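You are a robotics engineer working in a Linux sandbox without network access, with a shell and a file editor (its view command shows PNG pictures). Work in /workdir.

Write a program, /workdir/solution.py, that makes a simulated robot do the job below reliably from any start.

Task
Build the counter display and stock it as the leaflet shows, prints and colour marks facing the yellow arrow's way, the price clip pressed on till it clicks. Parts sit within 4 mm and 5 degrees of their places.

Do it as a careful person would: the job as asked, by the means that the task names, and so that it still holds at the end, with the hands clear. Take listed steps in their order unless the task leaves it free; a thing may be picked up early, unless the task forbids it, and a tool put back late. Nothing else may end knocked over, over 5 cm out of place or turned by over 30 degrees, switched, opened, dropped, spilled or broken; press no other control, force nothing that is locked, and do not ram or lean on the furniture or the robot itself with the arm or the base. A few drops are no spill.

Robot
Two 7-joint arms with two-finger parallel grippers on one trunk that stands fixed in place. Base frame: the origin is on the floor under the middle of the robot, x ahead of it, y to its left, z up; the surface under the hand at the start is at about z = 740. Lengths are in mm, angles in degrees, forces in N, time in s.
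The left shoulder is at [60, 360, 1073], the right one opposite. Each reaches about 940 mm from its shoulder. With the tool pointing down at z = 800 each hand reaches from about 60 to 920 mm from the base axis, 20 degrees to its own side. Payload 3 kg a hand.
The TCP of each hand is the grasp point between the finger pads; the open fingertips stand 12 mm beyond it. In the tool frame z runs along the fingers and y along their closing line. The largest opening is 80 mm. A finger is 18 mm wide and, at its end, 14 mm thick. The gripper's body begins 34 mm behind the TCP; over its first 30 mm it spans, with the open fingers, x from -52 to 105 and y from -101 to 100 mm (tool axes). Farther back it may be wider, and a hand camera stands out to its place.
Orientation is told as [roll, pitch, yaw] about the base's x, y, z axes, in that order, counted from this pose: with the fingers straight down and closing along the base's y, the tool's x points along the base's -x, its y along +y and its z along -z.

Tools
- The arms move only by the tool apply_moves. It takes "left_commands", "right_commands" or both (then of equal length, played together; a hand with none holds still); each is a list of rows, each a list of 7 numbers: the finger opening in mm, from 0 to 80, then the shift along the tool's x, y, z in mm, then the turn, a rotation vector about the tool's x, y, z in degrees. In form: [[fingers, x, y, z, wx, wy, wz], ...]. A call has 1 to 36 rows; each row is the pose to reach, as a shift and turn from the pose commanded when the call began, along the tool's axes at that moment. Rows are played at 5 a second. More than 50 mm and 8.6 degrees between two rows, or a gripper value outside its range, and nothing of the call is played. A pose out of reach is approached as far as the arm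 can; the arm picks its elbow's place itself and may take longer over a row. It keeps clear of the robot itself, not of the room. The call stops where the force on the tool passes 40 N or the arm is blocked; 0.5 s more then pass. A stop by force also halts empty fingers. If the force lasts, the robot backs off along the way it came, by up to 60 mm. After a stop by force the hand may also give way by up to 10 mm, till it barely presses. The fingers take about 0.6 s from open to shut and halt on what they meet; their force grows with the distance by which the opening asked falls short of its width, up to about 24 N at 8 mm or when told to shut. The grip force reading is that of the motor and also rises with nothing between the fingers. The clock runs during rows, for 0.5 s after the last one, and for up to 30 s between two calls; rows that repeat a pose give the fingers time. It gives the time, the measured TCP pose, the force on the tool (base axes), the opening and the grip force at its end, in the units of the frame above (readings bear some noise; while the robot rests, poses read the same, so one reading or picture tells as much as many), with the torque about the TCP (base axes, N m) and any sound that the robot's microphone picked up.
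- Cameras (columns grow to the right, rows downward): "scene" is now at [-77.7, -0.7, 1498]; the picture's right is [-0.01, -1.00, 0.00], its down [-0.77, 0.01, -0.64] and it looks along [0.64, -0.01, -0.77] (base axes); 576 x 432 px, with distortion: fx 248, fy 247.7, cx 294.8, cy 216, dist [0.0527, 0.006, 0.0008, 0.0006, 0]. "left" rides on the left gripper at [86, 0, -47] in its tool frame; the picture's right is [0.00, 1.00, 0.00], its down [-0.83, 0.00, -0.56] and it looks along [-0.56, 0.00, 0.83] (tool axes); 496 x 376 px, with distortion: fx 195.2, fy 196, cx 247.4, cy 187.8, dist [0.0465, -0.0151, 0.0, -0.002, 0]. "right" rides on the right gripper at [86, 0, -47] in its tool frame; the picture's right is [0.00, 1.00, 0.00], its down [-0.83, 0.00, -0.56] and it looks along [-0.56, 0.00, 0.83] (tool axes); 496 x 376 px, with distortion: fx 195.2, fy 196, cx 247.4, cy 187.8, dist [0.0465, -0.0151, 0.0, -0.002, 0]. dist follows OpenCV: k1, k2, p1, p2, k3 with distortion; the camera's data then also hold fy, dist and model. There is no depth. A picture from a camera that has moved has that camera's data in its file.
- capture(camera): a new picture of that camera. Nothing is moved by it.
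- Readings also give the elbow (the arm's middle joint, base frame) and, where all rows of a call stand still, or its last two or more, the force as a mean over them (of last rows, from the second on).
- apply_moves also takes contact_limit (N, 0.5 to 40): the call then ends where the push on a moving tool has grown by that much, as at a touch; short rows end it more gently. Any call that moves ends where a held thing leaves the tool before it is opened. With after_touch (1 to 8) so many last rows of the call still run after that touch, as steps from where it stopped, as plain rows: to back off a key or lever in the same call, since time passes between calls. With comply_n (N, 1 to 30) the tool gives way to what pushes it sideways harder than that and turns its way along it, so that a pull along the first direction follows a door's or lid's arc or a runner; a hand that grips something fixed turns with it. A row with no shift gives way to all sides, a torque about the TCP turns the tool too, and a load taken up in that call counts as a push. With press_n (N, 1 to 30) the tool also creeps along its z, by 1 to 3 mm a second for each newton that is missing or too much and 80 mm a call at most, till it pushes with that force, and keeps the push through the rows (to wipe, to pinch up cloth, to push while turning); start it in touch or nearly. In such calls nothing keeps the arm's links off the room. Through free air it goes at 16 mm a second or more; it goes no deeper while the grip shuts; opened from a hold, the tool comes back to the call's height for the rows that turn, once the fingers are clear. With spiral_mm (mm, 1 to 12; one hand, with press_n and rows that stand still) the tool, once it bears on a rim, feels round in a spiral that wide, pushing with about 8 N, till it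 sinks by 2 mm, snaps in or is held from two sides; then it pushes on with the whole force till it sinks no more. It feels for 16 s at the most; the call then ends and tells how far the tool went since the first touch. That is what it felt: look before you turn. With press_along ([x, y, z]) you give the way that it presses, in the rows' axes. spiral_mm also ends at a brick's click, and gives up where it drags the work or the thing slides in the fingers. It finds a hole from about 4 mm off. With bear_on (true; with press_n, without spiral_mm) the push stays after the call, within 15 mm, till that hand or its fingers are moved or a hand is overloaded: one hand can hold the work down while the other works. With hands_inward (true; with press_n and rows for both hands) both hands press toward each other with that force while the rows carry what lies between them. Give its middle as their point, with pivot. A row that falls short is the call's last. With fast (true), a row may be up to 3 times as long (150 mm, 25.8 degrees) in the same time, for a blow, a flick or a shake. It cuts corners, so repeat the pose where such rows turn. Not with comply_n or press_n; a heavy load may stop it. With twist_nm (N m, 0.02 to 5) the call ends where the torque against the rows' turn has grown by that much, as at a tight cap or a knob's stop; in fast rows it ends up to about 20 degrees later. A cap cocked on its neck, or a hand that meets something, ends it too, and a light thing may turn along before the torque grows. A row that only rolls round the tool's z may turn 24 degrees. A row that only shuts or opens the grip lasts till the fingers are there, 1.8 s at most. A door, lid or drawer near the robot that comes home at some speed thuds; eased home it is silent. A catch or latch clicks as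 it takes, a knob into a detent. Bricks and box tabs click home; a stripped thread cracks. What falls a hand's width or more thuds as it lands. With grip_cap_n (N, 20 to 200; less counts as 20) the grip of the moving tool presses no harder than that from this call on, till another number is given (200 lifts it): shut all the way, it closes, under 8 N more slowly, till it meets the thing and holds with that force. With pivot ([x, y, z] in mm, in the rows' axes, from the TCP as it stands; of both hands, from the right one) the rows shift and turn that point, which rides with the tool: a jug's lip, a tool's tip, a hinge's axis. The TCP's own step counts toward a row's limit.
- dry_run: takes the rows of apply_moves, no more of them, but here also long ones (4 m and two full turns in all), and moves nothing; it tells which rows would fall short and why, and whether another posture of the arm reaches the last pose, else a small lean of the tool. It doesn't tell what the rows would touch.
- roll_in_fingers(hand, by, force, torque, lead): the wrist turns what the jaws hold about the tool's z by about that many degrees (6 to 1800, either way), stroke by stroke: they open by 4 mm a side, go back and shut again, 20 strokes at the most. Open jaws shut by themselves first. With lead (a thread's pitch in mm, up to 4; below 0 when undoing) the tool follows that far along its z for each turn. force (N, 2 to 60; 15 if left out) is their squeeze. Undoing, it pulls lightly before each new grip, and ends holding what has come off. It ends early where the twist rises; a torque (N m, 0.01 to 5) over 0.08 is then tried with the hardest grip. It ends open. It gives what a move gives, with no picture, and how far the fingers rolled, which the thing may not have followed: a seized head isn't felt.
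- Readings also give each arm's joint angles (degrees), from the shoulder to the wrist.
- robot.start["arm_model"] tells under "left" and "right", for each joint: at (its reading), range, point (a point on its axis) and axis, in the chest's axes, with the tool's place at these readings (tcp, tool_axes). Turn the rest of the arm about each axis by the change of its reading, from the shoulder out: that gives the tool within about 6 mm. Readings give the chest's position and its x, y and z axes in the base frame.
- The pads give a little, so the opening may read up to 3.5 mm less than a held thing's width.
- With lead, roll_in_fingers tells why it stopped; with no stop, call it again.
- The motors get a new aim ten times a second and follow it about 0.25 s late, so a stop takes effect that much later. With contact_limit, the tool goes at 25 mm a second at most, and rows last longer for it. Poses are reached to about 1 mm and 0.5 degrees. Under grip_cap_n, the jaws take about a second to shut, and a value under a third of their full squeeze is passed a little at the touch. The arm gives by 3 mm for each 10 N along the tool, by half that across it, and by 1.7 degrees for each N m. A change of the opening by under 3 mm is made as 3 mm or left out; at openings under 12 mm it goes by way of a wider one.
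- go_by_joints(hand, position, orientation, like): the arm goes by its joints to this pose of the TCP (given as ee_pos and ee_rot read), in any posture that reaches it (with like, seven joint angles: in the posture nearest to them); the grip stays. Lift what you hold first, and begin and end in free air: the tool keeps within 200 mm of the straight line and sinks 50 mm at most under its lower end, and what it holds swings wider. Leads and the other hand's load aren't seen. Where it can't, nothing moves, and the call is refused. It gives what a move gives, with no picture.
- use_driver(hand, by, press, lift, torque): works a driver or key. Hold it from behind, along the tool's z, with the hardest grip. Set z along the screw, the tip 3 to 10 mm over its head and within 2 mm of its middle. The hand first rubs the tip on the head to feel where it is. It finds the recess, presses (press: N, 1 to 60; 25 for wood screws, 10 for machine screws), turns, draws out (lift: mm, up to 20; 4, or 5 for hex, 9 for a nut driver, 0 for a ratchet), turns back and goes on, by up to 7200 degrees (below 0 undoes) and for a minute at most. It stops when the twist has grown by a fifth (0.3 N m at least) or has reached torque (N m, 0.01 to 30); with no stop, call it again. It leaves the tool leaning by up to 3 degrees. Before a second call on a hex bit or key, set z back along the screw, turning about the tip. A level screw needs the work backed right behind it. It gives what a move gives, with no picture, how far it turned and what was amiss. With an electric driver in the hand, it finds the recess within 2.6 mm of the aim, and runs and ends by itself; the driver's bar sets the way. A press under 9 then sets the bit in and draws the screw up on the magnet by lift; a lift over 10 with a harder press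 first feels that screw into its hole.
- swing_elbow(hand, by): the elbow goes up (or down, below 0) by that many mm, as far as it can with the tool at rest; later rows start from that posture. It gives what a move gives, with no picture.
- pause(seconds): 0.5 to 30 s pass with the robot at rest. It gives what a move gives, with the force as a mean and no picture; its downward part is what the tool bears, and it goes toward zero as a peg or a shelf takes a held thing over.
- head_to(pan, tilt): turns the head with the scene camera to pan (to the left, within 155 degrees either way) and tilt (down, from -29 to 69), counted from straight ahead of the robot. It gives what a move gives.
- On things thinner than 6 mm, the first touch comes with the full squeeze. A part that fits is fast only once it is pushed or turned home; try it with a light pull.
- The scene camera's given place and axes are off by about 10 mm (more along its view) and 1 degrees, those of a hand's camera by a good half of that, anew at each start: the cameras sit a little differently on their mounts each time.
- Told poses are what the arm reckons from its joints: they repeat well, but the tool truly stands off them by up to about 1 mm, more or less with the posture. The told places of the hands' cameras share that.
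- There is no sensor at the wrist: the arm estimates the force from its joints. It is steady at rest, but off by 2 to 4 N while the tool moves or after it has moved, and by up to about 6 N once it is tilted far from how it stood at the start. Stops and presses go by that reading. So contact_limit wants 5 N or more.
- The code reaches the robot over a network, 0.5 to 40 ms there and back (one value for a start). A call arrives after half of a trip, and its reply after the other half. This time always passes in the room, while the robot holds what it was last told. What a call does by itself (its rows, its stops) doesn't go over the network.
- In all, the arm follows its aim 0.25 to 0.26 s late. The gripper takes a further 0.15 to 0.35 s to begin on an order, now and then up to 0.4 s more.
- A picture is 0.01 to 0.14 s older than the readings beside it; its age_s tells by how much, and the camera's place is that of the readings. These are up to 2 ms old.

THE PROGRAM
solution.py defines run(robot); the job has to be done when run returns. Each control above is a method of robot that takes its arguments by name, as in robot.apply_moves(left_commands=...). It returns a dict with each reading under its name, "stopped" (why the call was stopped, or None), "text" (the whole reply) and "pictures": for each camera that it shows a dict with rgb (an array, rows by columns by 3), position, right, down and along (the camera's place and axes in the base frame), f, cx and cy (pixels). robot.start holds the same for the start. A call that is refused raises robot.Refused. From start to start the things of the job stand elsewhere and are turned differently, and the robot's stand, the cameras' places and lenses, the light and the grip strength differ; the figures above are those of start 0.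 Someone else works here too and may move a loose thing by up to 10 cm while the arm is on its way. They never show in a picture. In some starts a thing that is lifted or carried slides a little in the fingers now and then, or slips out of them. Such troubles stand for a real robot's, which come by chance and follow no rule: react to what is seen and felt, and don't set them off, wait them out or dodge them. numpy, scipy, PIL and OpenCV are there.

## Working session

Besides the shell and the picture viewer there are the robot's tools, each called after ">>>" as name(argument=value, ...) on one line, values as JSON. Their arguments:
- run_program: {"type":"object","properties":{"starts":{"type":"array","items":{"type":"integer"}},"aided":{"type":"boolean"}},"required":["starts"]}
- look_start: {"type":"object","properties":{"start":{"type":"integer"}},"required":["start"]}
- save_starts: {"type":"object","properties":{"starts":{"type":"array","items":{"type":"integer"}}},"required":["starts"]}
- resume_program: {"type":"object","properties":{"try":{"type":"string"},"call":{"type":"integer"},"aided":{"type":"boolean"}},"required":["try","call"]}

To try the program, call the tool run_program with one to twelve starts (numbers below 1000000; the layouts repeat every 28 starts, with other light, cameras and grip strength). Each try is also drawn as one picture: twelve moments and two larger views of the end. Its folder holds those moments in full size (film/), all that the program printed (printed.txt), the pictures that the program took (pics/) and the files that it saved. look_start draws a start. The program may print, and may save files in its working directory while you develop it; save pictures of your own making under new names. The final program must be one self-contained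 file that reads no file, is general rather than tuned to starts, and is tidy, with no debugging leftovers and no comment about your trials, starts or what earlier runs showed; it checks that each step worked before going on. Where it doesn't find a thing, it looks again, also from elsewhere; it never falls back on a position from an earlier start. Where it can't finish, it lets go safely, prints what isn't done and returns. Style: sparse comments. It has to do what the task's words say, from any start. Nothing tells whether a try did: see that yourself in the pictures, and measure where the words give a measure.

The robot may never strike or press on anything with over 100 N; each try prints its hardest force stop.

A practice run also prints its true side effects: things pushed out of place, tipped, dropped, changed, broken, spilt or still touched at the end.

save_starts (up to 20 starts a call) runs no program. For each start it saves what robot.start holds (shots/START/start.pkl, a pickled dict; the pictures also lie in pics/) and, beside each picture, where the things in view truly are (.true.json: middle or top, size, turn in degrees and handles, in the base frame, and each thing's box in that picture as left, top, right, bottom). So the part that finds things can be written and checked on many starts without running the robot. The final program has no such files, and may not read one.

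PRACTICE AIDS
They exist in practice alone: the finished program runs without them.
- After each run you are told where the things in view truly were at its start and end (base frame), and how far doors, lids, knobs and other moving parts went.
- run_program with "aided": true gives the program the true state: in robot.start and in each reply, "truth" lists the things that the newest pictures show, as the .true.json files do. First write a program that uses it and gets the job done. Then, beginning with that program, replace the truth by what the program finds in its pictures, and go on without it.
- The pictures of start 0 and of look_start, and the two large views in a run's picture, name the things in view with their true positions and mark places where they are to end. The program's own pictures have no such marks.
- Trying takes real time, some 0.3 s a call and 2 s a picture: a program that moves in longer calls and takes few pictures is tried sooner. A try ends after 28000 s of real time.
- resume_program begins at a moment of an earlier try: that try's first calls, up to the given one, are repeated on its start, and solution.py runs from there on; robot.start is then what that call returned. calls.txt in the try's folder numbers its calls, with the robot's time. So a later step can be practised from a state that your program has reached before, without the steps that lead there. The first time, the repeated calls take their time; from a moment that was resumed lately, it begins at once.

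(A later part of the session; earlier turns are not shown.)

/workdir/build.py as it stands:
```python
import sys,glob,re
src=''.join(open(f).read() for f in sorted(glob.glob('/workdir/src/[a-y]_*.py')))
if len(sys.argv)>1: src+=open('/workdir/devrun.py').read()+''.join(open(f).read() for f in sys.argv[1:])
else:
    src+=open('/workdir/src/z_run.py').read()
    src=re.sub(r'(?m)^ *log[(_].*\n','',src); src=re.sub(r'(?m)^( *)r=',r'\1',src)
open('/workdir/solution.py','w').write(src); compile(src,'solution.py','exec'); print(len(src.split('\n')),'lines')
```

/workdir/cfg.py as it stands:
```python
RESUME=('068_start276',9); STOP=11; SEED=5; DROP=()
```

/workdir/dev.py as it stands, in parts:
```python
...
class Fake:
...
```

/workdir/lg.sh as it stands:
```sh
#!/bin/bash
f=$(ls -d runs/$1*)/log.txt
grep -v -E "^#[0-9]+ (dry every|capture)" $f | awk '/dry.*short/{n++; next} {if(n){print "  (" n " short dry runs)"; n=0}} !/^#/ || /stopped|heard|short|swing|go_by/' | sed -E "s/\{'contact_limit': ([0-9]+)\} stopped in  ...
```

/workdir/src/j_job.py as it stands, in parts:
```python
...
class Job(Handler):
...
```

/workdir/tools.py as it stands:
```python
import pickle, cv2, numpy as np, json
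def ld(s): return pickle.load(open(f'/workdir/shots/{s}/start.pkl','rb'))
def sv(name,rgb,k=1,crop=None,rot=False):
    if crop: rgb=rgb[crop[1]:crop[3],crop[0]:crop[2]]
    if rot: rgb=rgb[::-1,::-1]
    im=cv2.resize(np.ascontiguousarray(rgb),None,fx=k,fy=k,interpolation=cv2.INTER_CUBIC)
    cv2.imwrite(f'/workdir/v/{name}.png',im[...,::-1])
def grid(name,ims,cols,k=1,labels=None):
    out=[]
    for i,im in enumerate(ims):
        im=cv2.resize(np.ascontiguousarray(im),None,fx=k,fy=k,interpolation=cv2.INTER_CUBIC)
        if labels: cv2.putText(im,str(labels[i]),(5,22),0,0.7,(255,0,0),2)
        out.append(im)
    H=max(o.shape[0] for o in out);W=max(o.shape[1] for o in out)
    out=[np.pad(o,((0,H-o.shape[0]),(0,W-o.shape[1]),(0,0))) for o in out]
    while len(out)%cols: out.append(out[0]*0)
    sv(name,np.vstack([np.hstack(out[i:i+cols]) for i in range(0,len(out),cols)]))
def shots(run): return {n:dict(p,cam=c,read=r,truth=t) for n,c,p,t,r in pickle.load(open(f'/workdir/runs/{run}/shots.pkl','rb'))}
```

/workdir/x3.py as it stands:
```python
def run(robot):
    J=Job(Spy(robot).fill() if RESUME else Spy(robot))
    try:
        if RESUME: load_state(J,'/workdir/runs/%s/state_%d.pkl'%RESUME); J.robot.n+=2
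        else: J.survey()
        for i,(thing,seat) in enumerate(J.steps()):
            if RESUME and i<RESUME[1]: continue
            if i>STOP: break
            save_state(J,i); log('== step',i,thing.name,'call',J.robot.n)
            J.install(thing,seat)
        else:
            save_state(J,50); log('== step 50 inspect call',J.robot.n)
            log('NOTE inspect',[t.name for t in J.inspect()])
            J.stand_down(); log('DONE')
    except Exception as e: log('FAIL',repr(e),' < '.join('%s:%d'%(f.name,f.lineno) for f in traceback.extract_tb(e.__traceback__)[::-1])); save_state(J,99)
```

```bash
cd /workdir && grep -n -B12 -A22 -m1 "held still -0.00" runs/069_start276/log.txt | cut -c1-170
```

```text
117-#73 apply l t782 n1 [378.6, -335.8, 816.4] [-87.9, -0.2, 0.2] w 37.1 F [0.3, -1.0, 1.0]  
118-#74 apply l t785 n15 [378.0, -336.4, 788.7] [-87.9, -0.2, 0.1] w 37.1 F [-0.5, -0.2, 2.0] {'contact_limit': 8} 
119-#75 apply l t787 n2 [378.1, -336.4, 788.9] [-87.9, -0.1, -0.4] w 25.6 F [0.0, -0.8, 2.1]  
120-#76 apply l t788 n4 [378.0, -336.0, 802.7] [-87.8, 0.0, -0.4] w 25.6 F [-0.3, -0.2, -0.6] {'contact_limit': 20} 
121-#77 dry every row is in reach
122-#78 apply l t793 n22 [579.7, -9.7, 1047.3] [-89.8, -40.5, -0.1] w 25.6 F [-0.5, 1.1, -0.3]  
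123-#79 apply l t794 n2 [579.8, -9.8, 1047.1] [-89.8, -40.5, -0.1] w 25.6 F [-0.4, 1.2, -0.3] {'grip_cap_n': 20} 
124-#80 apply r t796 n2 [429.8, -569.8, 1139.8] [-0.1, -0.2, -0.2] w 39.7 F [0.1, -0.1, -1.9] {'grip_cap_n': 20} 
125-#81 dry every row is in reach
126-#82 apply r t801 n19 [580.0, -81.3, 1089.2] [-90.4, 40.8, -0.4] w 39.7 F [-1.1, 0.1, -0.6]  
127-#83 capture right -> p018
128-#84 capture left -> p019
129:  held still -0.00 0.00 0.00 slid -0.05 0.00 0.00 [ 0.  0.  0.  0. -0. -0.]
130-  sight yellow cream [ 0.  0.  0.  0. -0. -0.] yellow  0.00/0
131-  taker sees [0. 0. 0. 0. 0. 0.] (np.float64(0.0), 0)
132-#85 apply r t803 n5 [755.3, -1.6, 1107.4] [-89.6, 54.7, -0.2] w 39.7 F [-1.6, -0.3, -0.8]  
133-#86 apply r t805 n8 [756.0, 20.3, 1092.4] [-90.1, 54.9, 0.0] w 39.7 F [-0.5, -0.7, -0.2] {'contact_limit': 6} 
134-#87 apply r t808 n2 [756.0, 20.4, 1092.4] [-90.1, 54.9, 0.0] w 0.0 F [-0.5, -0.7, -0.2]  
135-#88 apply r t809 n2 [756.0, 20.4, 1092.4] [-90.1, 54.9, 0.0] w 40.0 F [-0.5, -0.7, -0.1]  
136-#89 apply r t811 n5 [756.2, -12.9, 1115.4] [-90.1, 54.9, 0.0] w 40.0 F [-0.7, 1.7, -2.1]  
137-#90 dry every row is in reach
138-#91 apply r t816 n21 [579.4, -81.0, 1086.7] [-90.1, 40.7, -0.1] w 40.0 F [-0.5, -0.6, -1.6]  
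139-#92 capture right -> p020
140-#93 capture left -> p021
141-  held still -0.00 0.00 0.00 slid -0.05 0.00 0.00 [ 0. -0.  0.  0.  0. -0.]
142-  sight yellow cream [ 0. -0.  0.  0.  0. -0.] yellow  0.00/0
143-  taker sees [0. 0. 0. 0. 0. 0.] (np.float64(0.0), 0)
144-#94 apply r t818 n5 [754.8, -1.6, 1107.2] [-90.0, 54.4, 0.2] w 40.0 F [-1.3, -2.5, -1.5]  
145-#95 apply r t820 n8 [756.0, 19.4, 1091.8] [-89.9, 54.9, 0.3] w 40.0 F [-1.9, 1.0, -0.2] {'contact_limit': 6} 
146-#96 apply r t822 n2 [756.0, 19.3, 1091.9] [-89.9, 54.9, 0.3] w 0.0 F [-2.0, 1.0, -0.3]  
147-#97 apply r t824 n2 [756.0, 19.3, 1091.9] [-89.9, 54.9, 0.3] w 40.0 F [-1.9, 1.0, -0.3]  
148-#98 apply r t826 n5 [756.0, -13.7, 1115.3] [-89.9, 54.9, 0.3] w 40.0 F [-0.7, -0.1, -1.0]  
149-#99 dry every row is in reach
150-#100 apply r t830 n21 [579.5, -81.9, 1086.9] [-90.1, 40.5, -0.2] w 40.0 F [-1.5, -0.3, -0.6]  
151-#101 capture right -> p022
```

```bash
cd /workdir && python - <<'E'
from dev import *
J0=Job(Fake(ld(0))); f='runs/068_start276/state_9.pkl'; st=pickle.load(open(f,'rb'))
for s,a in zip(st['arms'],J0.arms): print(s[1][:3,3],a.camera[:3,3])
st['arms']=[(s[0],a.camera,*s[2:]) for s,a in zip(st['arms'],J0.arms)]
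pickle.dump(st,open(f,'wb'))
E
```

```text
[  47.53 -176.28   50.83] [ 86.08   0.4  -46.45]
[-108.2  511.1  276.7] [ 85.8   0.3 -48. ]
```

>>> resume_program(try="068_start276", call=374)

```text
start 276: the program ran to its end; ended at 1092 s after 244 calls; force stops 0; side effects: none; picture: runs/070_start276/film.png
truly, at the start (base frame, mm): display base middle [405.0, -34.0, 758.0], turned -176.0 degrees; stepped wing middle [421.0, 326.0, 849.0], turned -90.0 degrees; stepped wing middle [421.0, 293.0, 849.0], turned -90.0 degrees; back brace middle [420.0, 222.0, 777.0], turned 0.0 degrees; header card middle [420.0, 257.0, 799.0], turned 0.0 degrees; round topper middle [340.0, 167.0, 785.0], turned 0.0 degrees; lip balm tier middle [512.0, -360.0, 762.0], turned -90.0 degrees; lip balm carton middle [318.0, -360.0, 785.0], turned -90.0 degrees; lip balm carton middle [318.0, -248.0, 785.0], turned -90.0 degrees; lip balm carton middle [298.0, -538.0, 776.0], turned -33.0 degrees; serum tier middle [578.0, -360.0, 762.0], turned -90.0 degrees; serum bottle middle [318.0, -416.0, 788.0], turned -90.0 degrees; serum bottle middle [376.0, -393.0, 788.0], turned -90.0 degrees; serum bottle middle [318.0, -304.0, 788.0], turned -90.0 degrees; cream tier middle [446.0, -360.0, 762.0], turned -90.0 degrees; cream carton middle [376.0, -459.0, 791.0], turned -90.0 degrees
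truly, at the end (base frame, mm): display base middle [402.0, -35.0, 758.0], turned -176.0 degrees; stepped wing middle [291.0, -55.0, 844.0], turned -176.0 degrees; stepped wing middle [513.0, -38.0, 844.0], turned -176.0 degrees; back brace middle [409.0, -129.0, 812.0], turned -176.0 degrees; header card middle [321.0, 258.0, 799.0], turned 0.0 degrees; round topper middle [341.0, 167.0, 785.0], turned 0.0 degrees; lip balm tier middle [397.0, 22.0, 793.0], turned -176.0 degrees; lip balm carton middle [318.0, -360.0, 785.0], turned -90.0 degrees; lip balm carton middle [318.0, -248.0, 785.0], turned -90.0 degrees; lip balm carton middle [298.0, -538.0, 776.0], turned -33.0 degrees; serum tier middle [400.0, -26.0, 829.0], turned -175.0 degrees; serum bottle middle [467.0, -21.0, 861.0], turned 38.0 degrees; serum bottle middle [401.0, -26.0, 861.0], turned 83.0 degrees; serum bottle middle [318.0, -304.0, 788.0], turned -90.0 degrees; cream tier middle [404.0, -75.0, 865.0], turned -175.0 degrees; cream carton middle [469.0, -70.0, 900.0], turned -175.0 degrees
Looking again, as the yellow cream is not where it was.
Trying again, as the yellow cream has turned in the fingers.
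Looking again, as the green serum is not where it was.
```

```bash
cd /workdir && ./lg.sh 070_start276 210 | grep -v "cross\|search\|turns" | cut -c1-170 | head -75
```

```text
== step 9 yellow cream call 2
 plan yellow cream left 2.9 (0.0 0.0 73.0 | 0.0 -9.0 0.0) of 59
 recheck yellow cream 0.13 [0.6 0.9 0. 0. 0. 0. ]
 MOVED the yellow cream is not where it was
 tumbled yellow cream [(284, 0.65), (240, 0.63), (238, 0.65), (226, 0.61)]
 found yellow cream 650 0.72 0.53 (375.2 -304.4 766.9 | 0.0 -90.0 97.6) 
 tumbled yellow cream [(319, 0.42), (305, 0.42), (268, 0.44), (258, 0.44)]
 found yellow cream 624 0.68 0.54 (375.1 -304.9 766.9 | 0.0 -90.0 97.4) 
 tumbled yellow cream [(530, 0.35), (519, 0.34), (472, 0.49), (381, 0.52)]
 found yellow cream 531 0.46 0.35 (365.8 -371.2 826.9 | -173.0 13.9 127.1) askew
 tumbled yellow cream [(256, 0.24), (253, 0.24), (208, 0.22), (188, 0.18)]
 tumbled yellow cream [(456, 0.3), (304, 0.26), (293, 0.34), (76, 0.44)]
 found yellow cream 609 0.53 0.34 (376.1 -304.1 766.9 | 0.0 90.0 86.0) 
 tumbled yellow cream [(425, 0.52), (235, 0.36), (220, 0.46), (216, 0.38)]
#47 go_by r t714 n0 [430.5, -570.4, 1140.0] [-0.1, -0.1, 0.0] w 79.7 F [1.5, 0.9, -0.6] {'hand': 'right'} 
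 tumbled yellow cream [(438, 0.41), (340, 0.37), (222, 0.25), (203, 0.26)]
 found yellow cream 629 0.52 0.38 (376.1 -304.6 766.9 | 0.0 90.0 86.4) 
 tumbled yellow cream [(640, 0.61), (491, 0.54), (394, 0.45), (307, 0.43)]
 found yellow cream 780 0.53 0.31 (376.3 -304.8 766.9 | 0.0 90.0 86.4) 
 tumbled yellow cream [(1144, 0.54), (1008, 0.63), (753, 0.54), (749, 0.54)]
 found yellow cream 1285 0.54 0.37 (376.3 -304.9 766.9 | 0.0 90.0 86.9) 
 tumbled yellow cream [(779, 0.59), (618, 0.35), (527, 0.52), (365, 0.22)]
 found yellow cream 1367 0.49 0.33 (376.3 -304.9 766.9 | 0.0 90.0 86.9) 
 plan yellow cream left 7.0 (-22.5 0.0 31.3 | 0.0 -90.0 0.0) of 8
 recheck yellow cream 0.43 [ 0. 0.3 0.1 0.7 0. -0. ]
 held still 0.13 0.05 0.09 slid 0.34 0.25 0.32 [ 3.7 0.4 -8.7 0. -22.4 -0.2]
 sight yellow cream [ 3.7 0.4 -8.8 0. -22.5 -0.1] yellow 0.34/156
 taker sees [ 0.4 0. -0.9 0. 0. -0. ] (np.float64(0.34478253116557717), 101)
 TROUBLE the yellow cream has turned in the fingers
 held still 0.80 0.56 0.25 slid 0.87 0.60 0.44 [ 3.9 -0. -1.8 0. -4.2 0.2]
 sight yellow cream [ 4. -0. -1.8 0.1 -4.4 0.2] yellow 0.44/92
#90 apply l t823 n13 [643.4, 39.5, 769.0] [0.2, 26.7, 0.2] w 25.6 F [-0.2, -0.6, 0.6] cl6 STOP row 8
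 set down yellow cream left 0.8
 tumbled yellow cream [(2149, 0.63), (2141, 0.63), (2003, 0.6), (2003, 0.6)]
 found yellow cream 2115 0.77 0.63 (607.4 39.3 757.9 | 0.0 90.0 -0.0) 
 tumbled yellow cream [(4243, 0.59), (4236, 0.59), (3670, 0.53), (3666, 0.53)]
 found yellow cream 4180 0.77 0.58 (607.9 39.3 757.9 | 0.0 90.0 -0.0) 
 plan yellow cream right 2.8 (-14.0 0.0 11.6 | 0.0 -75.0 -0.0) of 8
 recheck yellow cream 0.77 [ 0. -0.1 1.4 0.1 0. -0. ]
 held still 0.60 -0.02 0.65 slid 0.60 -0.02 0.71 [-1.8 1. -0.2 -0.4 1.2 -0.5]
 sight yellow cream [-1.2 1.1 -0.4 -0.3 0.5 -0.4] yellow 0.77/106
 taker sees [ 0.6 0.4 -0.9 0.2 -0. 0.1] (np.float64(0.6936239529417941), 56)
#133 go_by r t901 n0 [430.1, -570.0, 1140.3] [0.3, 0.2, 0.0] w 36.8 F [1.7, 0.7, -3.1] {'hand': 'right'} 
 held still 0.75 0.24 0.52 slid 0.80 0.25 0.61 [ 0.9 0.4 1.7 0.2 0.4 -0.1]
 sight yellow cream [ 0.8 0.5 1.8 0.1 0.4 -0.2] yellow 0.60/186 base 0.43/326 cream t 0.67/338 lip bal 0.70/255 serum t 0.65/255
 lowered yellow cream left 0.1
 held still 0.94 0.33 0.62 slid 0.89 0.33 0.62 [-0.1 -0. 0. -0. 0.1 0. ]
 sight yellow cream [-0.1 0. 0. -0.1 0.1 -0. ] yellow 0.59/122 base 0.44/365 cream t 0.63/293 lip bal 0.69/275 serum t 0.67/275
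 sits yellow cream [0.1 0.1 0.2 0.1 0.4 0.2]
 placed yellow cream 0.53/91
 sits yellow cream [0.3 0.1 0.7 0.3 0.2 0.4]
== step 10 pink serum call 149
#152 go_by l t935 n0 [430.0, 569.8, 1139.5] [-0.1, 0.1, 0.1] w 39.7 F [-1.0, 0.4, 0.9] {'hand': 'left'} 
 plan pink serum right 3.0 (0.0 0.0 70.5 | 0.0 30.0 0.0) of 37
 recheck pink serum 0.66 [0.1 0.7 0. 0. 0. 0. ]
 held still 0.58 0.13 0.47 slid 0.55 0.14 0.48 [-0.9 0.8 0.2 0.1 -0.7 0. ]
 sight pink serum [-0.6 0.8 -0.1 0.1 -0.8 0. ] pink se 0.44/151 base 0.50/183 cream t 0.68/290 lip bal 0.68/290 serum t 0.72/391
 lowered pink serum left 0.1
 held still 0.58 -0.04 0.62 slid 0.53 -0.03 0.62 [-0.3 0.3 0.2 0. -0.1 0. ]
 sight pink serum [-0.3 0.3 0.2 0.1 0.1 0. ] pink se 0.67/44 base 0.47/179 cream t 0.49/219 lip bal 0.65/291 serum t 0.63/263
 sits pink serum [0.2 0.4 0.7 0.6 0. 0. ]
 placed pink serum 0.53/93
 sits pink serum [0.5 0.4 1.6 0.1 0. 0. ]
== step 11 green serum call 177
 plan green serum right 1.8 (0.0 0.0 70.5 | 0.0 18.0 0.0) of 48
 recheck green serum 0.15 [ 0.4 -1.7 0. 0. 0. 0. ]
 MOVED the green serum is not where it was
 tumbled green serum [(1845, 0.67), (1816, 0.67), (433, 0.36), (433, 0.36)]
 found green serum 1846 0.82 0.67 (373.5 -382.1 770.8 | 76.1 -87.3 25.5) askew
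 tumbled green serum [(4443, 0.57), (4425, 0.56), (1230, 0.33), (1199, 0.33)]
 found green serum 4444 0.63 0.57 (374.1 -381.5 775.0 | -175.4 -84.4 -83.6) askew
 plan green serum right 6.1 (2.0 -0.0 26.6 | 180.0 -74.4 0.0) of 9
 recheck green serum 0.67 [ 1. -0.4 -0.9 0.7 -1. -0.2]
 held still 0.63 0.17 0.48 slid 0.63 0.18 0.56 [-2.5 0.9 0.6 -0.1 1.5 0.5]
 sight green serum [-2.2 1. 0.3 -0.1 0.3 0.2] green s 0.58/168
```

```bash
cd /workdir; python build.py && python lint.py | tail -2 && cp solution.py final_try7.py && rm -rf src_bak10 && cp -r src src_bak10; echo "RESUME=None; STOP=99; SEED=5; DROP=()" > cfg.py; python build.py cfg.py devstate.py x3.py
```

```text
2792 lines
attrs never read set()
[]
2875 lines
```

>>> run_program(starts=[288,289,290,291,292,293,294,295,296,297,298,299])

```text
start 288: the program ran to its end; ended at 1162 s after 710 calls; force stops 0; side effects: none; picture: runs/071_start288/film.png
truly, at the start (base frame, mm): display base middle [526.0, 24.0, 758.0], turned -90.0 degrees; stepped wing middle [547.0, 387.0, 849.0], turned -105.0 degrees; stepped wing middle [539.0, 354.0, 849.0], turned -105.0 degrees; back brace middle [519.0, 286.0, 777.0], turned -15.0 degrees; header card middle [529.0, 320.0, 799.0], turned -15.0 degrees; round topper middle [428.0, 254.0, 785.0], turned -15.0 degrees; lip balm tier middle [604.0, -302.0, 762.0], turned -90.0 degrees; lip balm carton middle [410.0, -304.0, 785.0], turned -90.0 degrees; lip balm carton middle [409.0, -192.0, 785.0], turned -90.0 degrees; lip balm carton middle [478.0, -480.0, 776.0], turned -109.0 degrees; serum tier middle [670.0, -302.0, 762.0], turned -90.0 degrees; serum bottle middle [411.0, -360.0, 788.0], turned -90.0 degrees; serum bottle middle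 [468.0, -337.0, 788.0], turned -90.0 degrees; serum bottle middle [410.0, -248.0, 788.0], turned -90.0 degrees; cream tier middle [538.0, -303.0, 762.0], turned -90.0 degrees; cream carton middle [537.0, -513.0, 753.0], turned -14.0 degrees
truly, at the end (base frame, mm): display base middle [528.0, 23.0, 758.0], turned -90.0 degrees; stepped wing middle [541.0, -88.0, 844.0], turned -90.0 degrees; stepped wing middle [541.0, 135.0, 844.0], turned -90.0 degrees; back brace middle [624.0, 23.0, 812.0], turned -90.0 degrees; header card middle [604.0, 23.0, 942.0], turned -90.0 degrees; round topper middle [605.0, -51.0, 990.0], turned -90.0 degrees; lip balm tier middle [473.0, 24.0, 793.0], turned -90.0 degrees; lip balm carton middle [474.0, 90.0, 822.0], turned -90.0 degrees; lip balm carton middle [473.0, 24.0, 822.0], turned -90.0 degrees; lip balm carton middle [474.0, -42.0, 822.0], turned -90.0 degrees; serum tier middle [522.0, 23.0, 829.0], turned -90.0 degrees; serum bottle middle [522.0, 89.0, 861.0], turned 123.0 degrees; serum bottle middle [522.0, 23.0, 861.0], turned 106.0 degrees; serum bottle middle [522.0, -43.0, 861.0], turned 118.0 degrees; cream tier middle [571.0, 24.0, 865.0], turned -90.0 degrees; cream carton middle [572.0, 90.0, 900.0], turned -90.0 degrees
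Looking again, as the base is not where it was.

start 289: the program ran to its end; ended at 1192 s after 712 calls; force stops 0; side effects: none; picture: runs/071_start289/film.png
truly, at the start (base frame, mm): display base middle [423.0, 36.0, 758.0], turned 13.0 degrees; stepped wing middle [375.0, 415.0, 849.0], turned -95.0 degrees; stepped wing middle [372.0, 381.0, 849.0], turned -95.0 degrees; back brace middle [366.0, 311.0, 777.0], turned -5.0 degrees; header card middle [369.0, 346.0, 799.0], turned -5.0 degrees; round topper middle [282.0, 262.0, 785.0], turned -5.0 degrees; lip balm tier middle [462.0, -260.0, 762.0], turned -90.0 degrees; lip balm carton middle [268.0, -260.0, 785.0], turned -90.0 degrees; lip balm carton middle [268.0, -148.0, 785.0], turned -90.0 degrees; lip balm carton middle [300.0, -463.0, 751.0], turned 13.0 degrees; serum tier middle [528.0, -260.0, 762.0], turned -90.0 degrees; serum bottle middle [268.0, -316.0, 788.0], turned -90.0 degrees; serum bottle middle [326.0, -293.0, 788.0], turned -90.0 degrees; serum bottle middle [268.0, -204.0, 788.0], turned -90.0 degrees; cream tier middle [396.0, -260.0, 762.0], turned -90.0 degrees; cream carton middle [326.0, -359.0, 791.0], turned -90.0 degrees
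truly, at the end (base frame, mm): display base middle [424.0, 38.0, 758.0], turned 13.0 degrees; stepped wing middle [530.0, 73.0, 844.0], turned 13.0 degrees; stepped wing middle [313.0, 27.0, 844.0], turned 13.0 degrees; back brace middle [404.0, 130.0, 812.0], turned 12.0 degrees; header card middle [407.0, 111.0, 942.0], turned 12.0 degrees; round topper middle [481.0, 127.0, 990.0], turned 12.0 degrees; lip balm tier middle [437.0, -18.0, 793.0], turned 12.0 degrees; lip balm carton middle [372.0, -31.0, 822.0], turned 12.0 degrees; lip balm carton middle [437.0, -18.0, 822.0], turned 12.0 degrees; lip balm carton middle [502.0, -4.0, 822.0], turned 12.0 degrees; serum tier middle [426.0, 30.0, 829.0], turned 12.0 degrees; serum bottle middle [363.0, 16.0, 861.0], turned -154.0 degrees; serum bottle middle [427.0, 30.0, 861.0], turned -161.0 degrees; serum bottle middle [492.0, 43.0, 861.0], turned -149.0 degrees; cream tier middle [415.0, 78.0, 865.0], turned 12.0 degrees; cream carton middle [351.0, 64.0, 900.0], turned 12.0 degrees
Looking again, as the cream tier was not between the fingers.

start 290: the program ran to its end; ended at 1386 s after 828 calls; force stops 0; side effects: none; picture: runs/071_start290/film.png
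truly, at the start (base frame, mm): display base middle [400.0, 140.0, 758.0], turned -90.0 degrees; stepped wing middle [354.0, 520.0, 849.0], turned -80.0 degrees; stepped wing middle [360.0, 483.0, 849.0], turned -80.0 degrees; back brace middle [372.0, 415.0, 777.0], turned 10.0 degrees; header card middle [366.0, 450.0, 799.0], turned 10.0 degrees; round topper middle [302.0, 347.0, 785.0], turned 10.0 degrees; lip balm tier middle [469.0, -150.0, 762.0], turned -90.0 degrees; lip balm carton middle [275.0, -149.0, 785.0], turned -90.0 degrees; lip balm carton middle [275.0, -37.0, 785.0], turned -90.0 degrees; lip balm carton middle [234.0, -314.0, 776.0], turned -45.0 degrees; serum tier middle [535.0, -150.0, 762.0], turned -90.0 degrees; serum bottle middle [275.0, -205.0, 788.0], turned -90.0 degrees; serum bottle middle [333.0, -182.0, 788.0], turned -90.0 degrees; serum bottle middle [275.0, -93.0, 788.0], turned -90.0 degrees; cream tier middle [397.0, -122.0, 762.0], turned 94.0 degrees; cream carton middle [380.0, -334.0, 782.0], turned 160.0 degrees
truly, at the end (base frame, mm): display base middle [401.0, 141.0, 758.0], turned -90.0 degrees; stepped wing middle [413.0, 30.0, 844.0], turned -90.0 degrees; stepped wing middle [414.0, 253.0, 844.0], turned -90.0 degrees; back brace middle [497.0, 141.0, 812.0], turned -90.0 degrees; header card middle [477.0, 141.0, 942.0], turned -90.0 degrees; round topper middle [477.0, 65.0, 990.0], turned -90.0 degrees; lip balm tier middle [346.0, 143.0, 793.0], turned -90.0 degrees; lip balm carton middle [346.0, 209.0, 822.0], turned -90.0 degrees; lip balm carton middle [345.0, 143.0, 822.0], turned -90.0 degrees; lip balm carton middle [346.0, 77.0, 822.0], turned -90.0 degrees; serum tier middle [393.0, 142.0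, 829.0], turned -91.0 degrees; serum bottle middle [394.0, 207.0, 861.0], turned -144.0 degrees; serum bottle middle [393.0, 142.0, 861.0], turned 86.0 degrees; serum bottle middle [393.0, 75.0, 861.0], turned -172.0 degrees; cream tier middle [442.0, 140.0, 865.0], turned -90.0 degrees; cream carton middle [442.0, 206.0, 900.0], turned -90.0 degrees
Trying again, as there is no free way for the left hand.
Trying again, as there is no free way for the left hand.

start 291: the program ran to its end; ended at 1040 s after 651 calls; force stops 0; side effects: none; picture: runs/071_start291/film.png
truly, at the start (base frame, mm): display base middle [406.0, -47.0, 758.0], turned -97.0 degrees; stepped wing middle [401.0, 307.0, 849.0], turned -89.0 degrees; stepped wing middle [401.0, 272.0, 849.0], turned -89.0 degrees; back brace middle [402.0, 202.0, 777.0], turned 1.0 degrees; header card middle [401.0, 237.0, 799.0], turned 1.0 degrees; round topper middle [322.0, 146.0, 785.0], turned 1.0 degrees; lip balm tier middle [512.0, -360.0, 762.0], turned -90.0 degrees; lip balm carton middle [318.0, -360.0, 785.0], turned -90.0 degrees; lip balm carton middle [318.0, -248.0, 785.0], turned -90.0 degrees; lip balm carton middle [361.0, -538.0, 776.0], turned -52.0 degrees; serum tier middle [578.0, -360.0, 762.0], turned -90.0 degrees; serum bottle middle [318.0, -416.0, 788.0], turned -90.0 degrees; serum bottle middle [376.0, -393.0, 788.0], turned -90.0 degrees; serum bottle middle [318.0, -304.0, 788.0], turned -90.0 degrees; cream tier middle [446.0, -360.0, 762.0], turned -90.0 degrees; cream carton middle [489.0, -535.0, 782.0], turned 60.0 degrees
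truly, at the end (base frame, mm): display base middle [408.0, -47.0, 758.0], turned -97.0 degrees; stepped wing middle [406.0, -159.0, 844.0], turned -97.0 degrees; stepped wing middle [435.0, 61.0, 844.0], turned -97.0 degrees; back brace middle [503.0, -59.0, 812.0], turned -97.0 degrees; header card middle [483.0, -57.0, 942.0], turned -97.0 degrees; round topper middle [472.0, -133.0, 990.0], turned -98.0 degrees; lip balm tier middle [351.0, -40.0, 793.0], turned -97.0 degrees; lip balm carton middle [359.0, 26.0, 822.0], turned -97.0 degrees; lip balm carton middle [351.0, -41.0, 822.0], turned -97.0 degrees; lip balm carton middle [342.0, -106.0, 822.0], turned -97.0 degrees; serum tier middle [401.0, -46.0, 829.0], turned -97.0 degrees; serum bottle middle [410.0, 19.0, 861.0], turned 81.0 degrees; serum bottle middle [401.0, -45.0, 861.0], turned 106.0 degrees; serum bottle middle [392.0, -112.0, 861.0], turned 19.0 degrees; cream tier middle [450.0, -52.0, 865.0], turned -97.0 degrees; cream carton middle [459.0, 14.0, 900.0], turned -97.0 degrees

start 292: the program ran to its end; ended at 1053 s after 657 calls; force stops 0; side effects: none; picture: runs/071_start292/film.png
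truly, at the start (base frame, mm): display base middle [527.0, 39.0, 758.0], turned -91.0 degrees; stepped wing middle [499.0, 410.0, 849.0], turned -101.0 degrees; stepped wing middle [493.0, 376.0, 849.0], turned -101.0 degrees; back brace middle [480.0, 307.0, 777.0], turned -11.0 degrees; header card middle [486.0, 341.0, 799.0], turned -11.0 degrees; round topper middle [391.0, 267.0, 785.0], turned -11.0 degrees; lip balm tier middle [562.0, -260.0, 762.0], turned -90.0 degrees; lip balm carton middle [368.0, -260.0, 785.0], turned -90.0 degrees; lip balm carton middle [368.0, -148.0, 785.0], turned -90.0 degrees; lip balm carton middle [345.0, -434.0, 776.0], turned 162.0 degrees; serum tier middle [628.0, -260.0, 762.0], turned -90.0 degrees; serum bottle middle [368.0, -316.0, 788.0], turned -90.0 degrees; serum bottle middle [426.0, -293.0, 788.0], turned -90.0 degrees; serum bottle middle [415.0, -433.0, 779.0], turned -116.0 degrees; cream tier middle [496.0, -260.0, 762.0], turned -90.0 degrees; cream carton middle [476.0, -464.0, 753.0], turned -6.0 degrees
truly, at the end (base frame, mm): display base middle [529.0, 36.0, 758.0], turned -92.0 degrees; stepped wing middle [538.0, -76.0, 844.0], turned -92.0 degrees; stepped wing middle [546.0, 147.0, 844.0], turned -92.0 degrees; back brace middle [626.0, 32.0, 812.0], turned -92.0 degrees; header card middle [606.0, 33.0, 942.0], turned -92.0 degrees; round topper middle [603.0, -42.0, 990.0], turned -92.0 degrees; lip balm tier middle [474.0, 38.0, 793.0], turned -92.0 degrees; lip balm carton middle [477.0, 103.0, 822.0], turned -92.0 degrees; lip balm carton middle [475.0, 37.0, 822.0], turned -92.0 degrees; lip balm carton middle [473.0, -29.0, 822.0], turned -92.0 degrees; serum tier middle [523.0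, 36.0, 829.0], turned -92.0 degrees; serum bottle middle [525.0, 101.0, 861.0], turned 123.0 degrees; serum bottle middle [523.0, 36.0, 861.0], turned 96.0 degrees; serum bottle middle [519.0, -30.0, 861.0], turned 121.0 degrees; cream tier middle [572.0, 34.0, 865.0], turned -92.0 degrees; cream carton middle [574.0, 100.0, 900.0], turned -91.0 degrees

start 293: the program ran to its end; ended at 966 s after 568 calls; force stops 0; side effects: none; picture: runs/071_start293/film.png
truly, at the start (base frame, mm): display base middle [531.0, 8.0, 758.0], turned -78.0 degrees; stepped wing middle [551.0, 391.0, 849.0], turned -102.0 degrees; stepped wing middle [543.0, 357.0, 849.0], turned -102.0 degrees; back brace middle [528.0, 288.0, 777.0], turned -12.0 degrees; header card middle [536.0, 322.0, 799.0], turned -12.0 degrees; round topper middle [439.0, 251.0, 785.0], turned -12.0 degrees; lip balm tier middle [598.0, -291.0, 762.0], turned -89.0 degrees; lip balm carton middle [404.0, -295.0, 785.0], turned -89.0 degrees; lip balm carton middle [402.0, -183.0, 785.0], turned -89.0 degrees; lip balm carton middle [477.0, -469.0, 776.0], turned 39.0 degrees; serum tier middle [664.0, -290.0, 762.0], turned -89.0 degrees; serum bottle middle [405.0, -351.0, 788.0], turned -89.0 degrees; serum bottle middle [463.0, -327.0, 788.0], turned -89.0 degrees; serum bottle middle [403.0, -239.0, 788.0], turned -89.0 degrees; cream tier middle [532.0, -293.0, 762.0], turned -89.0 degrees; cream carton middle [601.0, -487.0, 782.0], turned 174.0 degrees
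truly, at the end (base frame, mm): display base middle [532.0, 8.0, 758.0], turned -78.0 degrees; stepped wing middle [566.0, -99.0, 844.0], turned -78.0 degrees; stepped wing middle [520.0, 119.0, 844.0], turned -78.0 degrees; back brace middle [625.0, 27.0, 812.0], turned -78.0 degrees; header card middle [634.0, 303.0, 799.0], turned -11.0 degrees; round topper middle [439.0, 251.0, 785.0], turned -12.0 degrees; lip balm tier middle [476.0, -4.0, 793.0], turned -78.0 degrees; lip balm carton middle [404.0, -295.0, 785.0], turned -89.0 degrees; lip balm carton middle [402.0, -183.0, 785.0], turned -89.0 degrees; lip balm carton middle [477.0, -469.0, 776.0], turned 39.0 degrees; serum tier middle [524.0, 6.0, 829.0], turned -78.0 degrees; serum bottle middle [510.0, 71.0, 861.0], turned 117.0 degrees; serum bottle middle [562.0, -193.0, 763.0], turned -89.0 degrees; serum bottle middle [403.0, -239.0, 788.0], turned -89.0 degrees; cream tier middle [572.0, 17.0, 865.0], turned -78.0 degrees; cream carton middle [558.0, 82.0, 900.0], turned -78.0 degrees
Looking again, as the near wing has left the fingers.
Looking again, as the base is not where it was.
Looking again, as the green serum has left the fingers.
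Looking again, as the green serum has left the fingers.
Trying again, as there is no way to take the green serum.
Trying again, as there is no way to take the green serum.
Trying again, as there is no way to take the green serum.
Trying again, as there is no way to take the green serum.

start 294: the program ran to its end; ended at 1108 s after 662 calls; force stops 0; side effects: none; picture: runs/071_start294/film.png
truly, at the start (base frame, mm): display base middle [387.0, 79.0, 758.0], turned -180.0 degrees; stepped wing middle [455.0, 466.0, 849.0], turned -93.0 degrees; stepped wing middle [452.0, 431.0, 849.0], turned -93.0 degrees; back brace middle [448.0, 361.0, 777.0], turned -3.0 degrees; header card middle [450.0, 396.0, 799.0], turned -3.0 degrees; round topper middle [364.0, 311.0, 785.0], turned -3.0 degrees; lip balm tier middle [512.0, -210.0, 762.0], turned -90.0 degrees; lip balm carton middle [318.0, -210.0, 785.0], turned -90.0 degrees; lip balm carton middle [318.0, -98.0, 785.0], turned -90.0 degrees; lip balm carton middle [432.0, -380.0, 776.0], turned 111.0 degrees; serum tier middle [578.0, -210.0, 762.0], turned -90.0 degrees; serum bottle middle [318.0, -266.0, 788.0], turned -90.0 degrees; serum bottle middle [376.0, -243.0, 788.0], turned -90.0 degrees; serum bottle middle [321.0, -409.0, 754.0], turned -180.0 degrees; cream tier middle [446.0, -210.0, 762.0], turned -90.0 degrees; cream carton middle [376.0, -309.0, 791.0], turned -90.0 degrees
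truly, at the end (base frame, mm): display base middle [388.0, 78.0, 758.0], turned -180.0 degrees; stepped wing middle [276.0, 66.0, 844.0], turned 180.0 degrees; stepped wing middle [499.0, 67.0, 844.0], turned -180.0 degrees; back brace middle [388.0, -17.0, 812.0], turned -180.0 degrees; header card middle [388.0, 3.0, 942.0], turned -180.0 degrees; round topper middle [313.0, 4.0, 990.0], turned 180.0 degrees; lip balm tier middle [389.0, 136.0, 793.0], turned -180.0 degrees; lip balm carton middle [455.0, 136.0, 822.0], turned 180.0 degrees; lip balm carton middle [389.0, 136.0, 822.0], turned 180.0 degrees; lip balm carton middle [322.0, 136.0, 822.0], turned -180.0 degrees; serum tier middle [387.0, 87.0, 829.0], turned -180.0 degrees; serum bottle middle [453.0, 88.0, 861.0], turned -66.0 degrees; serum bottle middle [388.0, 87.0, 861.0], turned -21.0 degrees; serum bottle middle [321.0, 87.0, 861.0], turned -143.0 degrees; cream tier middle [388.0, 37.0, 865.0], turned -180.0 degrees; cream carton middle [454.0, 38.0, 900.0], turned 180.0 degrees
Looking again, as the cream tier has left the fingers.

start 295: the program ran to its end; ended at 1482 s after 881 calls; force stops 0; side effects: none; picture: runs/071_start295/film.png
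truly, at the start (base frame, mm): display base middle [411.0, 61.0, 758.0], turned -1.0 degrees; stepped wing middle [433.0, 422.0, 849.0], turned -104.0 degrees; stepped wing middle [425.0, 390.0, 849.0], turned -104.0 degrees; back brace middle [407.0, 322.0, 777.0], turned -14.0 degrees; header card middle [416.0, 356.0, 799.0], turned -14.0 degrees; round topper middle [316.0, 288.0, 785.0], turned -14.0 degrees; lip balm tier middle [486.0, -255.0, 762.0], turned -91.0 degrees; lip balm carton middle [292.0, -252.0, 785.0], turned -91.0 degrees; lip balm carton middle [230.0, -244.0, 776.0], turned -83.0 degrees; lip balm carton middle [290.0, -364.0, 785.0], turned -91.0 degrees; serum tier middle [552.0, -257.0, 762.0], turned -91.0 degrees; serum bottle middle [291.0, -308.0, 788.0], turned -91.0 degrees; serum bottle middle [349.0, -286.0, 788.0], turned -91.0 degrees; serum bottle middle [293.0, -196.0, 788.0], turned -91.0 degrees; cream tier middle [420.0, -254.0, 762.0], turned -91.0 degrees; cream carton middle [268.0, -439.0, 782.0], turned -135.0 degrees
truly, at the end (base frame, mm): display base middle [410.0, 64.0, 758.0], turned 0.0 degrees; stepped wing middle [521.0, 78.0, 844.0], turned 0.0 degrees; stepped wing middle [299.0, 76.0, 844.0], turned 0.0 degrees; back brace middle [409.0, 159.0, 812.0], turned 0.0 degrees; header card middle [410.0, 140.0, 942.0], turned 0.0 degrees; round topper middle [485.0, 140.0, 990.0], turned 1.0 degrees; lip balm tier middle [412.0, 8.0, 793.0], turned 0.0 degrees; lip balm carton middle [346.0, 8.0, 822.0], turned 0.0 degrees; lip balm carton middle [411.0, 9.0, 822.0], turned 0.0 degrees; lip balm carton middle [478.0, 9.0, 822.0], turned 0.0 degrees; serum tier middle [410.0, 58.0, 829.0], turned 0.0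 degrees; serum bottle middle [345.0, 58.0, 861.0], turned 169.0 degrees; serum bottle middle [411.0, 58.0, 861.0], turned -178.0 degrees; serum bottle middle [476.0, 58.0, 861.0], turned 167.0 degrees; cream tier middle [410.0, 107.0, 865.0], turned 0.0 degrees; cream carton middle [344.0, 107.0, 900.0], turned 1.0 degrees
Looking again, as the clip could not be reached by the fingers.
Looking again, as the clip has left the fingers.
Trying again, as there is no free way for the right hand.
Looking again, as the clip has left the fingers.
Looking again, as the green cream has left the fingers.
Looking again, as the yellow lip balm has left the fingers.

start 296: the program ran to its end; ended at 1171 s after 707 calls; force stops 0; side effects: none; picture: runs/071_start296/film.png
truly, at the start (base frame, mm): display base middle [500.0, 40.0, 758.0], turned -90.0 degrees; stepped wing middle [495.0, 399.0, 849.0], turned -87.0 degrees; stepped wing middle [497.0, 363.0, 849.0], turned -87.0 degrees; back brace middle [500.0, 293.0, 777.0], turned 3.0 degrees; header card middle [498.0, 328.0, 799.0], turned 3.0 degrees; round topper middle [423.0, 234.0, 785.0], turned 3.0 degrees; lip balm tier middle [550.0, -253.0, 762.0], turned -92.0 degrees; lip balm carton middle [356.0, -245.0, 785.0], turned -92.0 degrees; lip balm carton middle [361.0, -133.0, 785.0], turned -92.0 degrees; lip balm carton middle [454.0, -454.0, 751.0], turned -170.0 degrees; serum tier middle [616.0, -255.0, 762.0], turned -92.0 degrees; serum bottle middle [354.0, -301.0, 788.0], turned -92.0 degrees; serum bottle middle [413.0, -280.0, 788.0], turned -92.0 degrees; serum bottle middle [358.0, -189.0, 788.0], turned -92.0 degrees; cream tier middle [484.0, -250.0, 762.0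], turned -92.0 degrees; cream carton middle [358.0, -438.0, 782.0], turned 31.0 degrees
truly, at the end (base frame, mm): display base middle [503.0, 41.0, 758.0], turned -90.0 degrees; stepped wing middle [514.0, -71.0, 844.0], turned -90.0 degrees; stepped wing middle [517.0, 152.0, 844.0], turned -90.0 degrees; back brace middle [598.0, 40.0, 812.0], turned -91.0 degrees; header card middle [578.0, 40.0, 942.0], turned -91.0 degrees; round topper middle [578.0, -34.0, 990.0], turned -91.0 degrees; lip balm tier middle [446.0, 41.0, 793.0], turned -91.0 degrees; lip balm carton middle [447.0, 107.0, 822.0], turned -91.0 degrees; lip balm carton middle [446.0, 42.0, 822.0], turned -91.0 degrees; lip balm carton middle [445.0, -25.0, 822.0], turned -91.0 degrees; serum tier middle [495.0, 41.0, 829.0], turned -91.0 degrees; serum bottle middle [496.0, 108.0, 861.0], turned 114.0 degrees; serum bottle middle [495.0, 42.0, 861.0], turned 98.0 degrees; serum bottle middle [494.0, -24.0, 861.0], turned 75.0 degrees; cream tier middle [544.0, 41.0, 865.0], turned -91.0 degrees; cream carton middle [544.0, 107.0, 900.0], turned -90.0 degrees

start 297: the program ran to its end; ended at 1139 s after 687 calls; force stops 0; side effects: none; picture: runs/071_start297/film.png
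truly, at the start (base frame, mm): display base middle [513.0, 35.0, 758.0], turned -88.0 degrees; stepped wing middle [474.0, 386.0, 849.0], turned -85.0 degrees; stepped wing middle [477.0, 350.0, 849.0], turned -85.0 degrees; back brace middle [482.0, 280.0, 777.0], turned 5.0 degrees; header card middle [479.0, 315.0, 799.0], turned 5.0 degrees; round topper middle [407.0, 219.0, 785.0], turned 5.0 degrees; lip balm tier middle [562.0, -248.0, 762.0], turned -89.0 degrees; lip balm carton middle [368.0, -252.0, 785.0], turned -89.0 degrees; lip balm carton middle [366.0, -140.0, 785.0], turned -89.0 degrees; lip balm carton middle [354.0, -428.0, 776.0], turned 91.0 degrees; serum tier middle [628.0, -247.0, 762.0], turned -89.0 degrees; serum bottle middle [369.0, -308.0, 788.0], turned -89.0 degrees; serum bottle middle [427.0, -284.0, 788.0], turned -89.0 degrees; serum bottle middle [367.0, -196.0, 788.0], turned -89.0 degrees; cream tier middle [496.0, -250.0, 762.0], turned -89.0 degrees; cream carton middle [426.0, -431.0, 782.0], turned 9.0 degrees
truly, at the end (base frame, mm): display base middle [515.0, 34.0, 758.0], turned -88.0 degrees; stepped wing middle [531.0, -77.0, 844.0], turned -88.0 degrees; stepped wing middle [524.0, 146.0, 844.0], turned -88.0 degrees; back brace middle [611.0, 37.0, 812.0], turned -88.0 degrees; header card middle [591.0, 36.0, 942.0], turned -88.0 degrees; round topper middle [594.0, -39.0, 990.0], turned -88.0 degrees; lip balm tier middle [460.0, 32.0, 793.0], turned -88.0 degrees; lip balm carton middle [457.0, 98.0, 822.0], turned -88.0 degrees; lip balm carton middle [460.0, 32.0, 822.0], turned -88.0 degrees; lip balm carton middle [463.0, -34.0, 822.0], turned -88.0 degrees; serum tier middle [507.0, 35.0, 829.0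], turned -88.0 degrees; serum bottle middle [504.0, 101.0, 861.0], turned 87.0 degrees; serum bottle middle [507.0, 36.0, 861.0], turned 130.0 degrees; serum bottle middle [509.0, -31.0, 861.0], turned 111.0 degrees; cream tier middle [557.0, 36.0, 865.0], turned -88.0 degrees; cream carton middle [556.0, 101.0, 900.0], turned -88.0 degrees

start 298: the program ran to its end; ended at 1190 s after 730 calls; force stops 0; side effects: none; picture: runs/071_start298/film.png
truly, at the start (base frame, mm): display base middle [463.0, -4.0, 758.0], turned -2.0 degrees; stepped wing middle [453.0, 360.0, 849.0], turned -93.0 degrees; stepped wing middle [451.0, 325.0, 849.0], turned -93.0 degrees; back brace middle [446.0, 255.0, 777.0], turned -3.0 degrees; header card middle [448.0, 290.0, 799.0], turned -3.0 degrees; round topper middle [363.0, 205.0, 785.0], turned -3.0 degrees; lip balm tier middle [532.0, -310.0, 762.0], turned -90.0 degrees; lip balm carton middle [338.0, -310.0, 785.0], turned -90.0 degrees; lip balm carton middle [338.0, -198.0, 785.0], turned -90.0 degrees; lip balm carton middle [277.0, -285.0, 776.0], turned -30.0 degrees; serum tier middle [598.0, -310.0, 762.0], turned -90.0 degrees; serum bottle middle [338.0, -366.0, 788.0], turned -90.0 degrees; serum bottle middle [396.0, -343.0, 788.0], turned -90.0 degrees; serum bottle middle [338.0, -254.0, 788.0], turned -90.0 degrees; cream tier middle [466.0, -310.0, 762.0], turned -90.0 degrees; cream carton middle [395.0, -531.0, 753.0], turned -180.0 degrees
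truly, at the end (base frame, mm): display base middle [462.0, -3.0, 758.0], turned -3.0 degrees; stepped wing middle [574.0, 3.0, 844.0], turned -3.0 degrees; stepped wing middle [352.0, 14.0, 844.0], turned -3.0 degrees; back brace middle [467.0, 91.0, 812.0], turned -3.0 degrees; header card middle [466.0, 72.0, 942.0], turned -3.0 degrees; round topper middle [541.0, 69.0, 990.0], turned -3.0 degrees; lip balm tier middle [460.0, -60.0, 793.0], turned -3.0 degrees; lip balm carton middle [394.0, -57.0, 822.0], turned -3.0 degrees; lip balm carton middle [460.0, -60.0, 822.0], turned -3.0 degrees; lip balm carton middle [525.0, -62.0, 822.0], turned -3.0 degrees; serum tier middle [462.0, -12.0, 829.0], turned -3.0 degrees; serum bottle middle [395.0, -9.0, 861.0], turned 174.0 degrees; serum bottle middle [462.0, -12.0, 861.0], turned -174.0 degrees; serum bottle middle [528.0, -15.0, 861.0], turned -178.0 degrees; cream tier middle [465.0, 38.0, 865.0], turned -3.0 degrees; cream carton middle [400.0, 41.0, 900.0], turned -3.0 degrees
Looking again, as the serum tier is not where it was.

start 299: the program ran to its end; ended at 1002 s after 649 calls; force stops 0; side effects: none; picture: runs/071_start299/film.png
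truly, at the start (base frame, mm): display base middle [465.0, 137.0, 758.0], turned -87.0 degrees; stepped wing middle [515.0, 534.0, 849.0], turned -102.0 degrees; stepped wing middle [508.0, 500.0, 849.0], turned -102.0 degrees; back brace middle [493.0, 431.0, 777.0], turned -12.0 degrees; header card middle [500.0, 466.0, 799.0], turned -12.0 degrees; round topper middle [403.0, 393.0, 785.0], turned -12.0 degrees; lip balm tier middle [562.0, -160.0, 762.0], turned -90.0 degrees; lip balm carton middle [368.0, -160.0, 785.0], turned -90.0 degrees; lip balm carton middle [368.0, -48.0, 785.0], turned -90.0 degrees; lip balm carton middle [359.0, -336.0, 776.0], turned 92.0 degrees; serum tier middle [628.0, -160.0, 762.0], turned -90.0 degrees; serum bottle middle [368.0, -216.0, 788.0], turned -90.0 degrees; serum bottle middle [426.0, -193.0, 788.0], turned -90.0 degrees; serum bottle middle [368.0, -104.0, 788.0], turned -90.0 degrees; cream tier middle [496.0, -160.0, 762.0], turned -90.0 degrees; cream carton middle [452.0, -380.0, 758.0], turned -116.0 degrees
truly, at the end (base frame, mm): display base middle [467.0, 137.0, 758.0], turned -86.0 degrees; stepped wing middle [486.0, 26.0, 844.0], turned -86.0 degrees; stepped wing middle [473.0, 249.0, 844.0], turned -86.0 degrees; header card middle [542.0, 142.0, 942.0], turned -87.0 degrees; round topper middle [547.0, 67.0, 990.0], turned -86.0 degrees; lip balm tier middle [411.0, 134.0, 793.0], turned -87.0 degrees; lip balm carton middle [408.0, 200.0, 822.0], turned -87.0 degrees; lip balm carton middle [411.0, 134.0, 822.0], turned -86.0 degrees; lip balm carton middle [416.0, 68.0, 822.0], turned -86.0 degrees; serum tier middle [460.0, 137.0, 829.0], turned -87.0 degrees; serum bottle middle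 [456.0, 203.0, 861.0], turned -148.0 degrees; serum bottle middle [461.0, 138.0, 861.0], turned 80.0 degrees; serum bottle middle [465.0, 71.0, 861.0], turned -179.0 degrees; cream tier middle [508.0, 139.0, 865.0], turned -87.0 degrees; cream carton middle [505.0, 205.0, 900.0], turned -87.0 degrees; cream carton middle [509.0, 139.0, 900.0], turned -87.0 degrees
```

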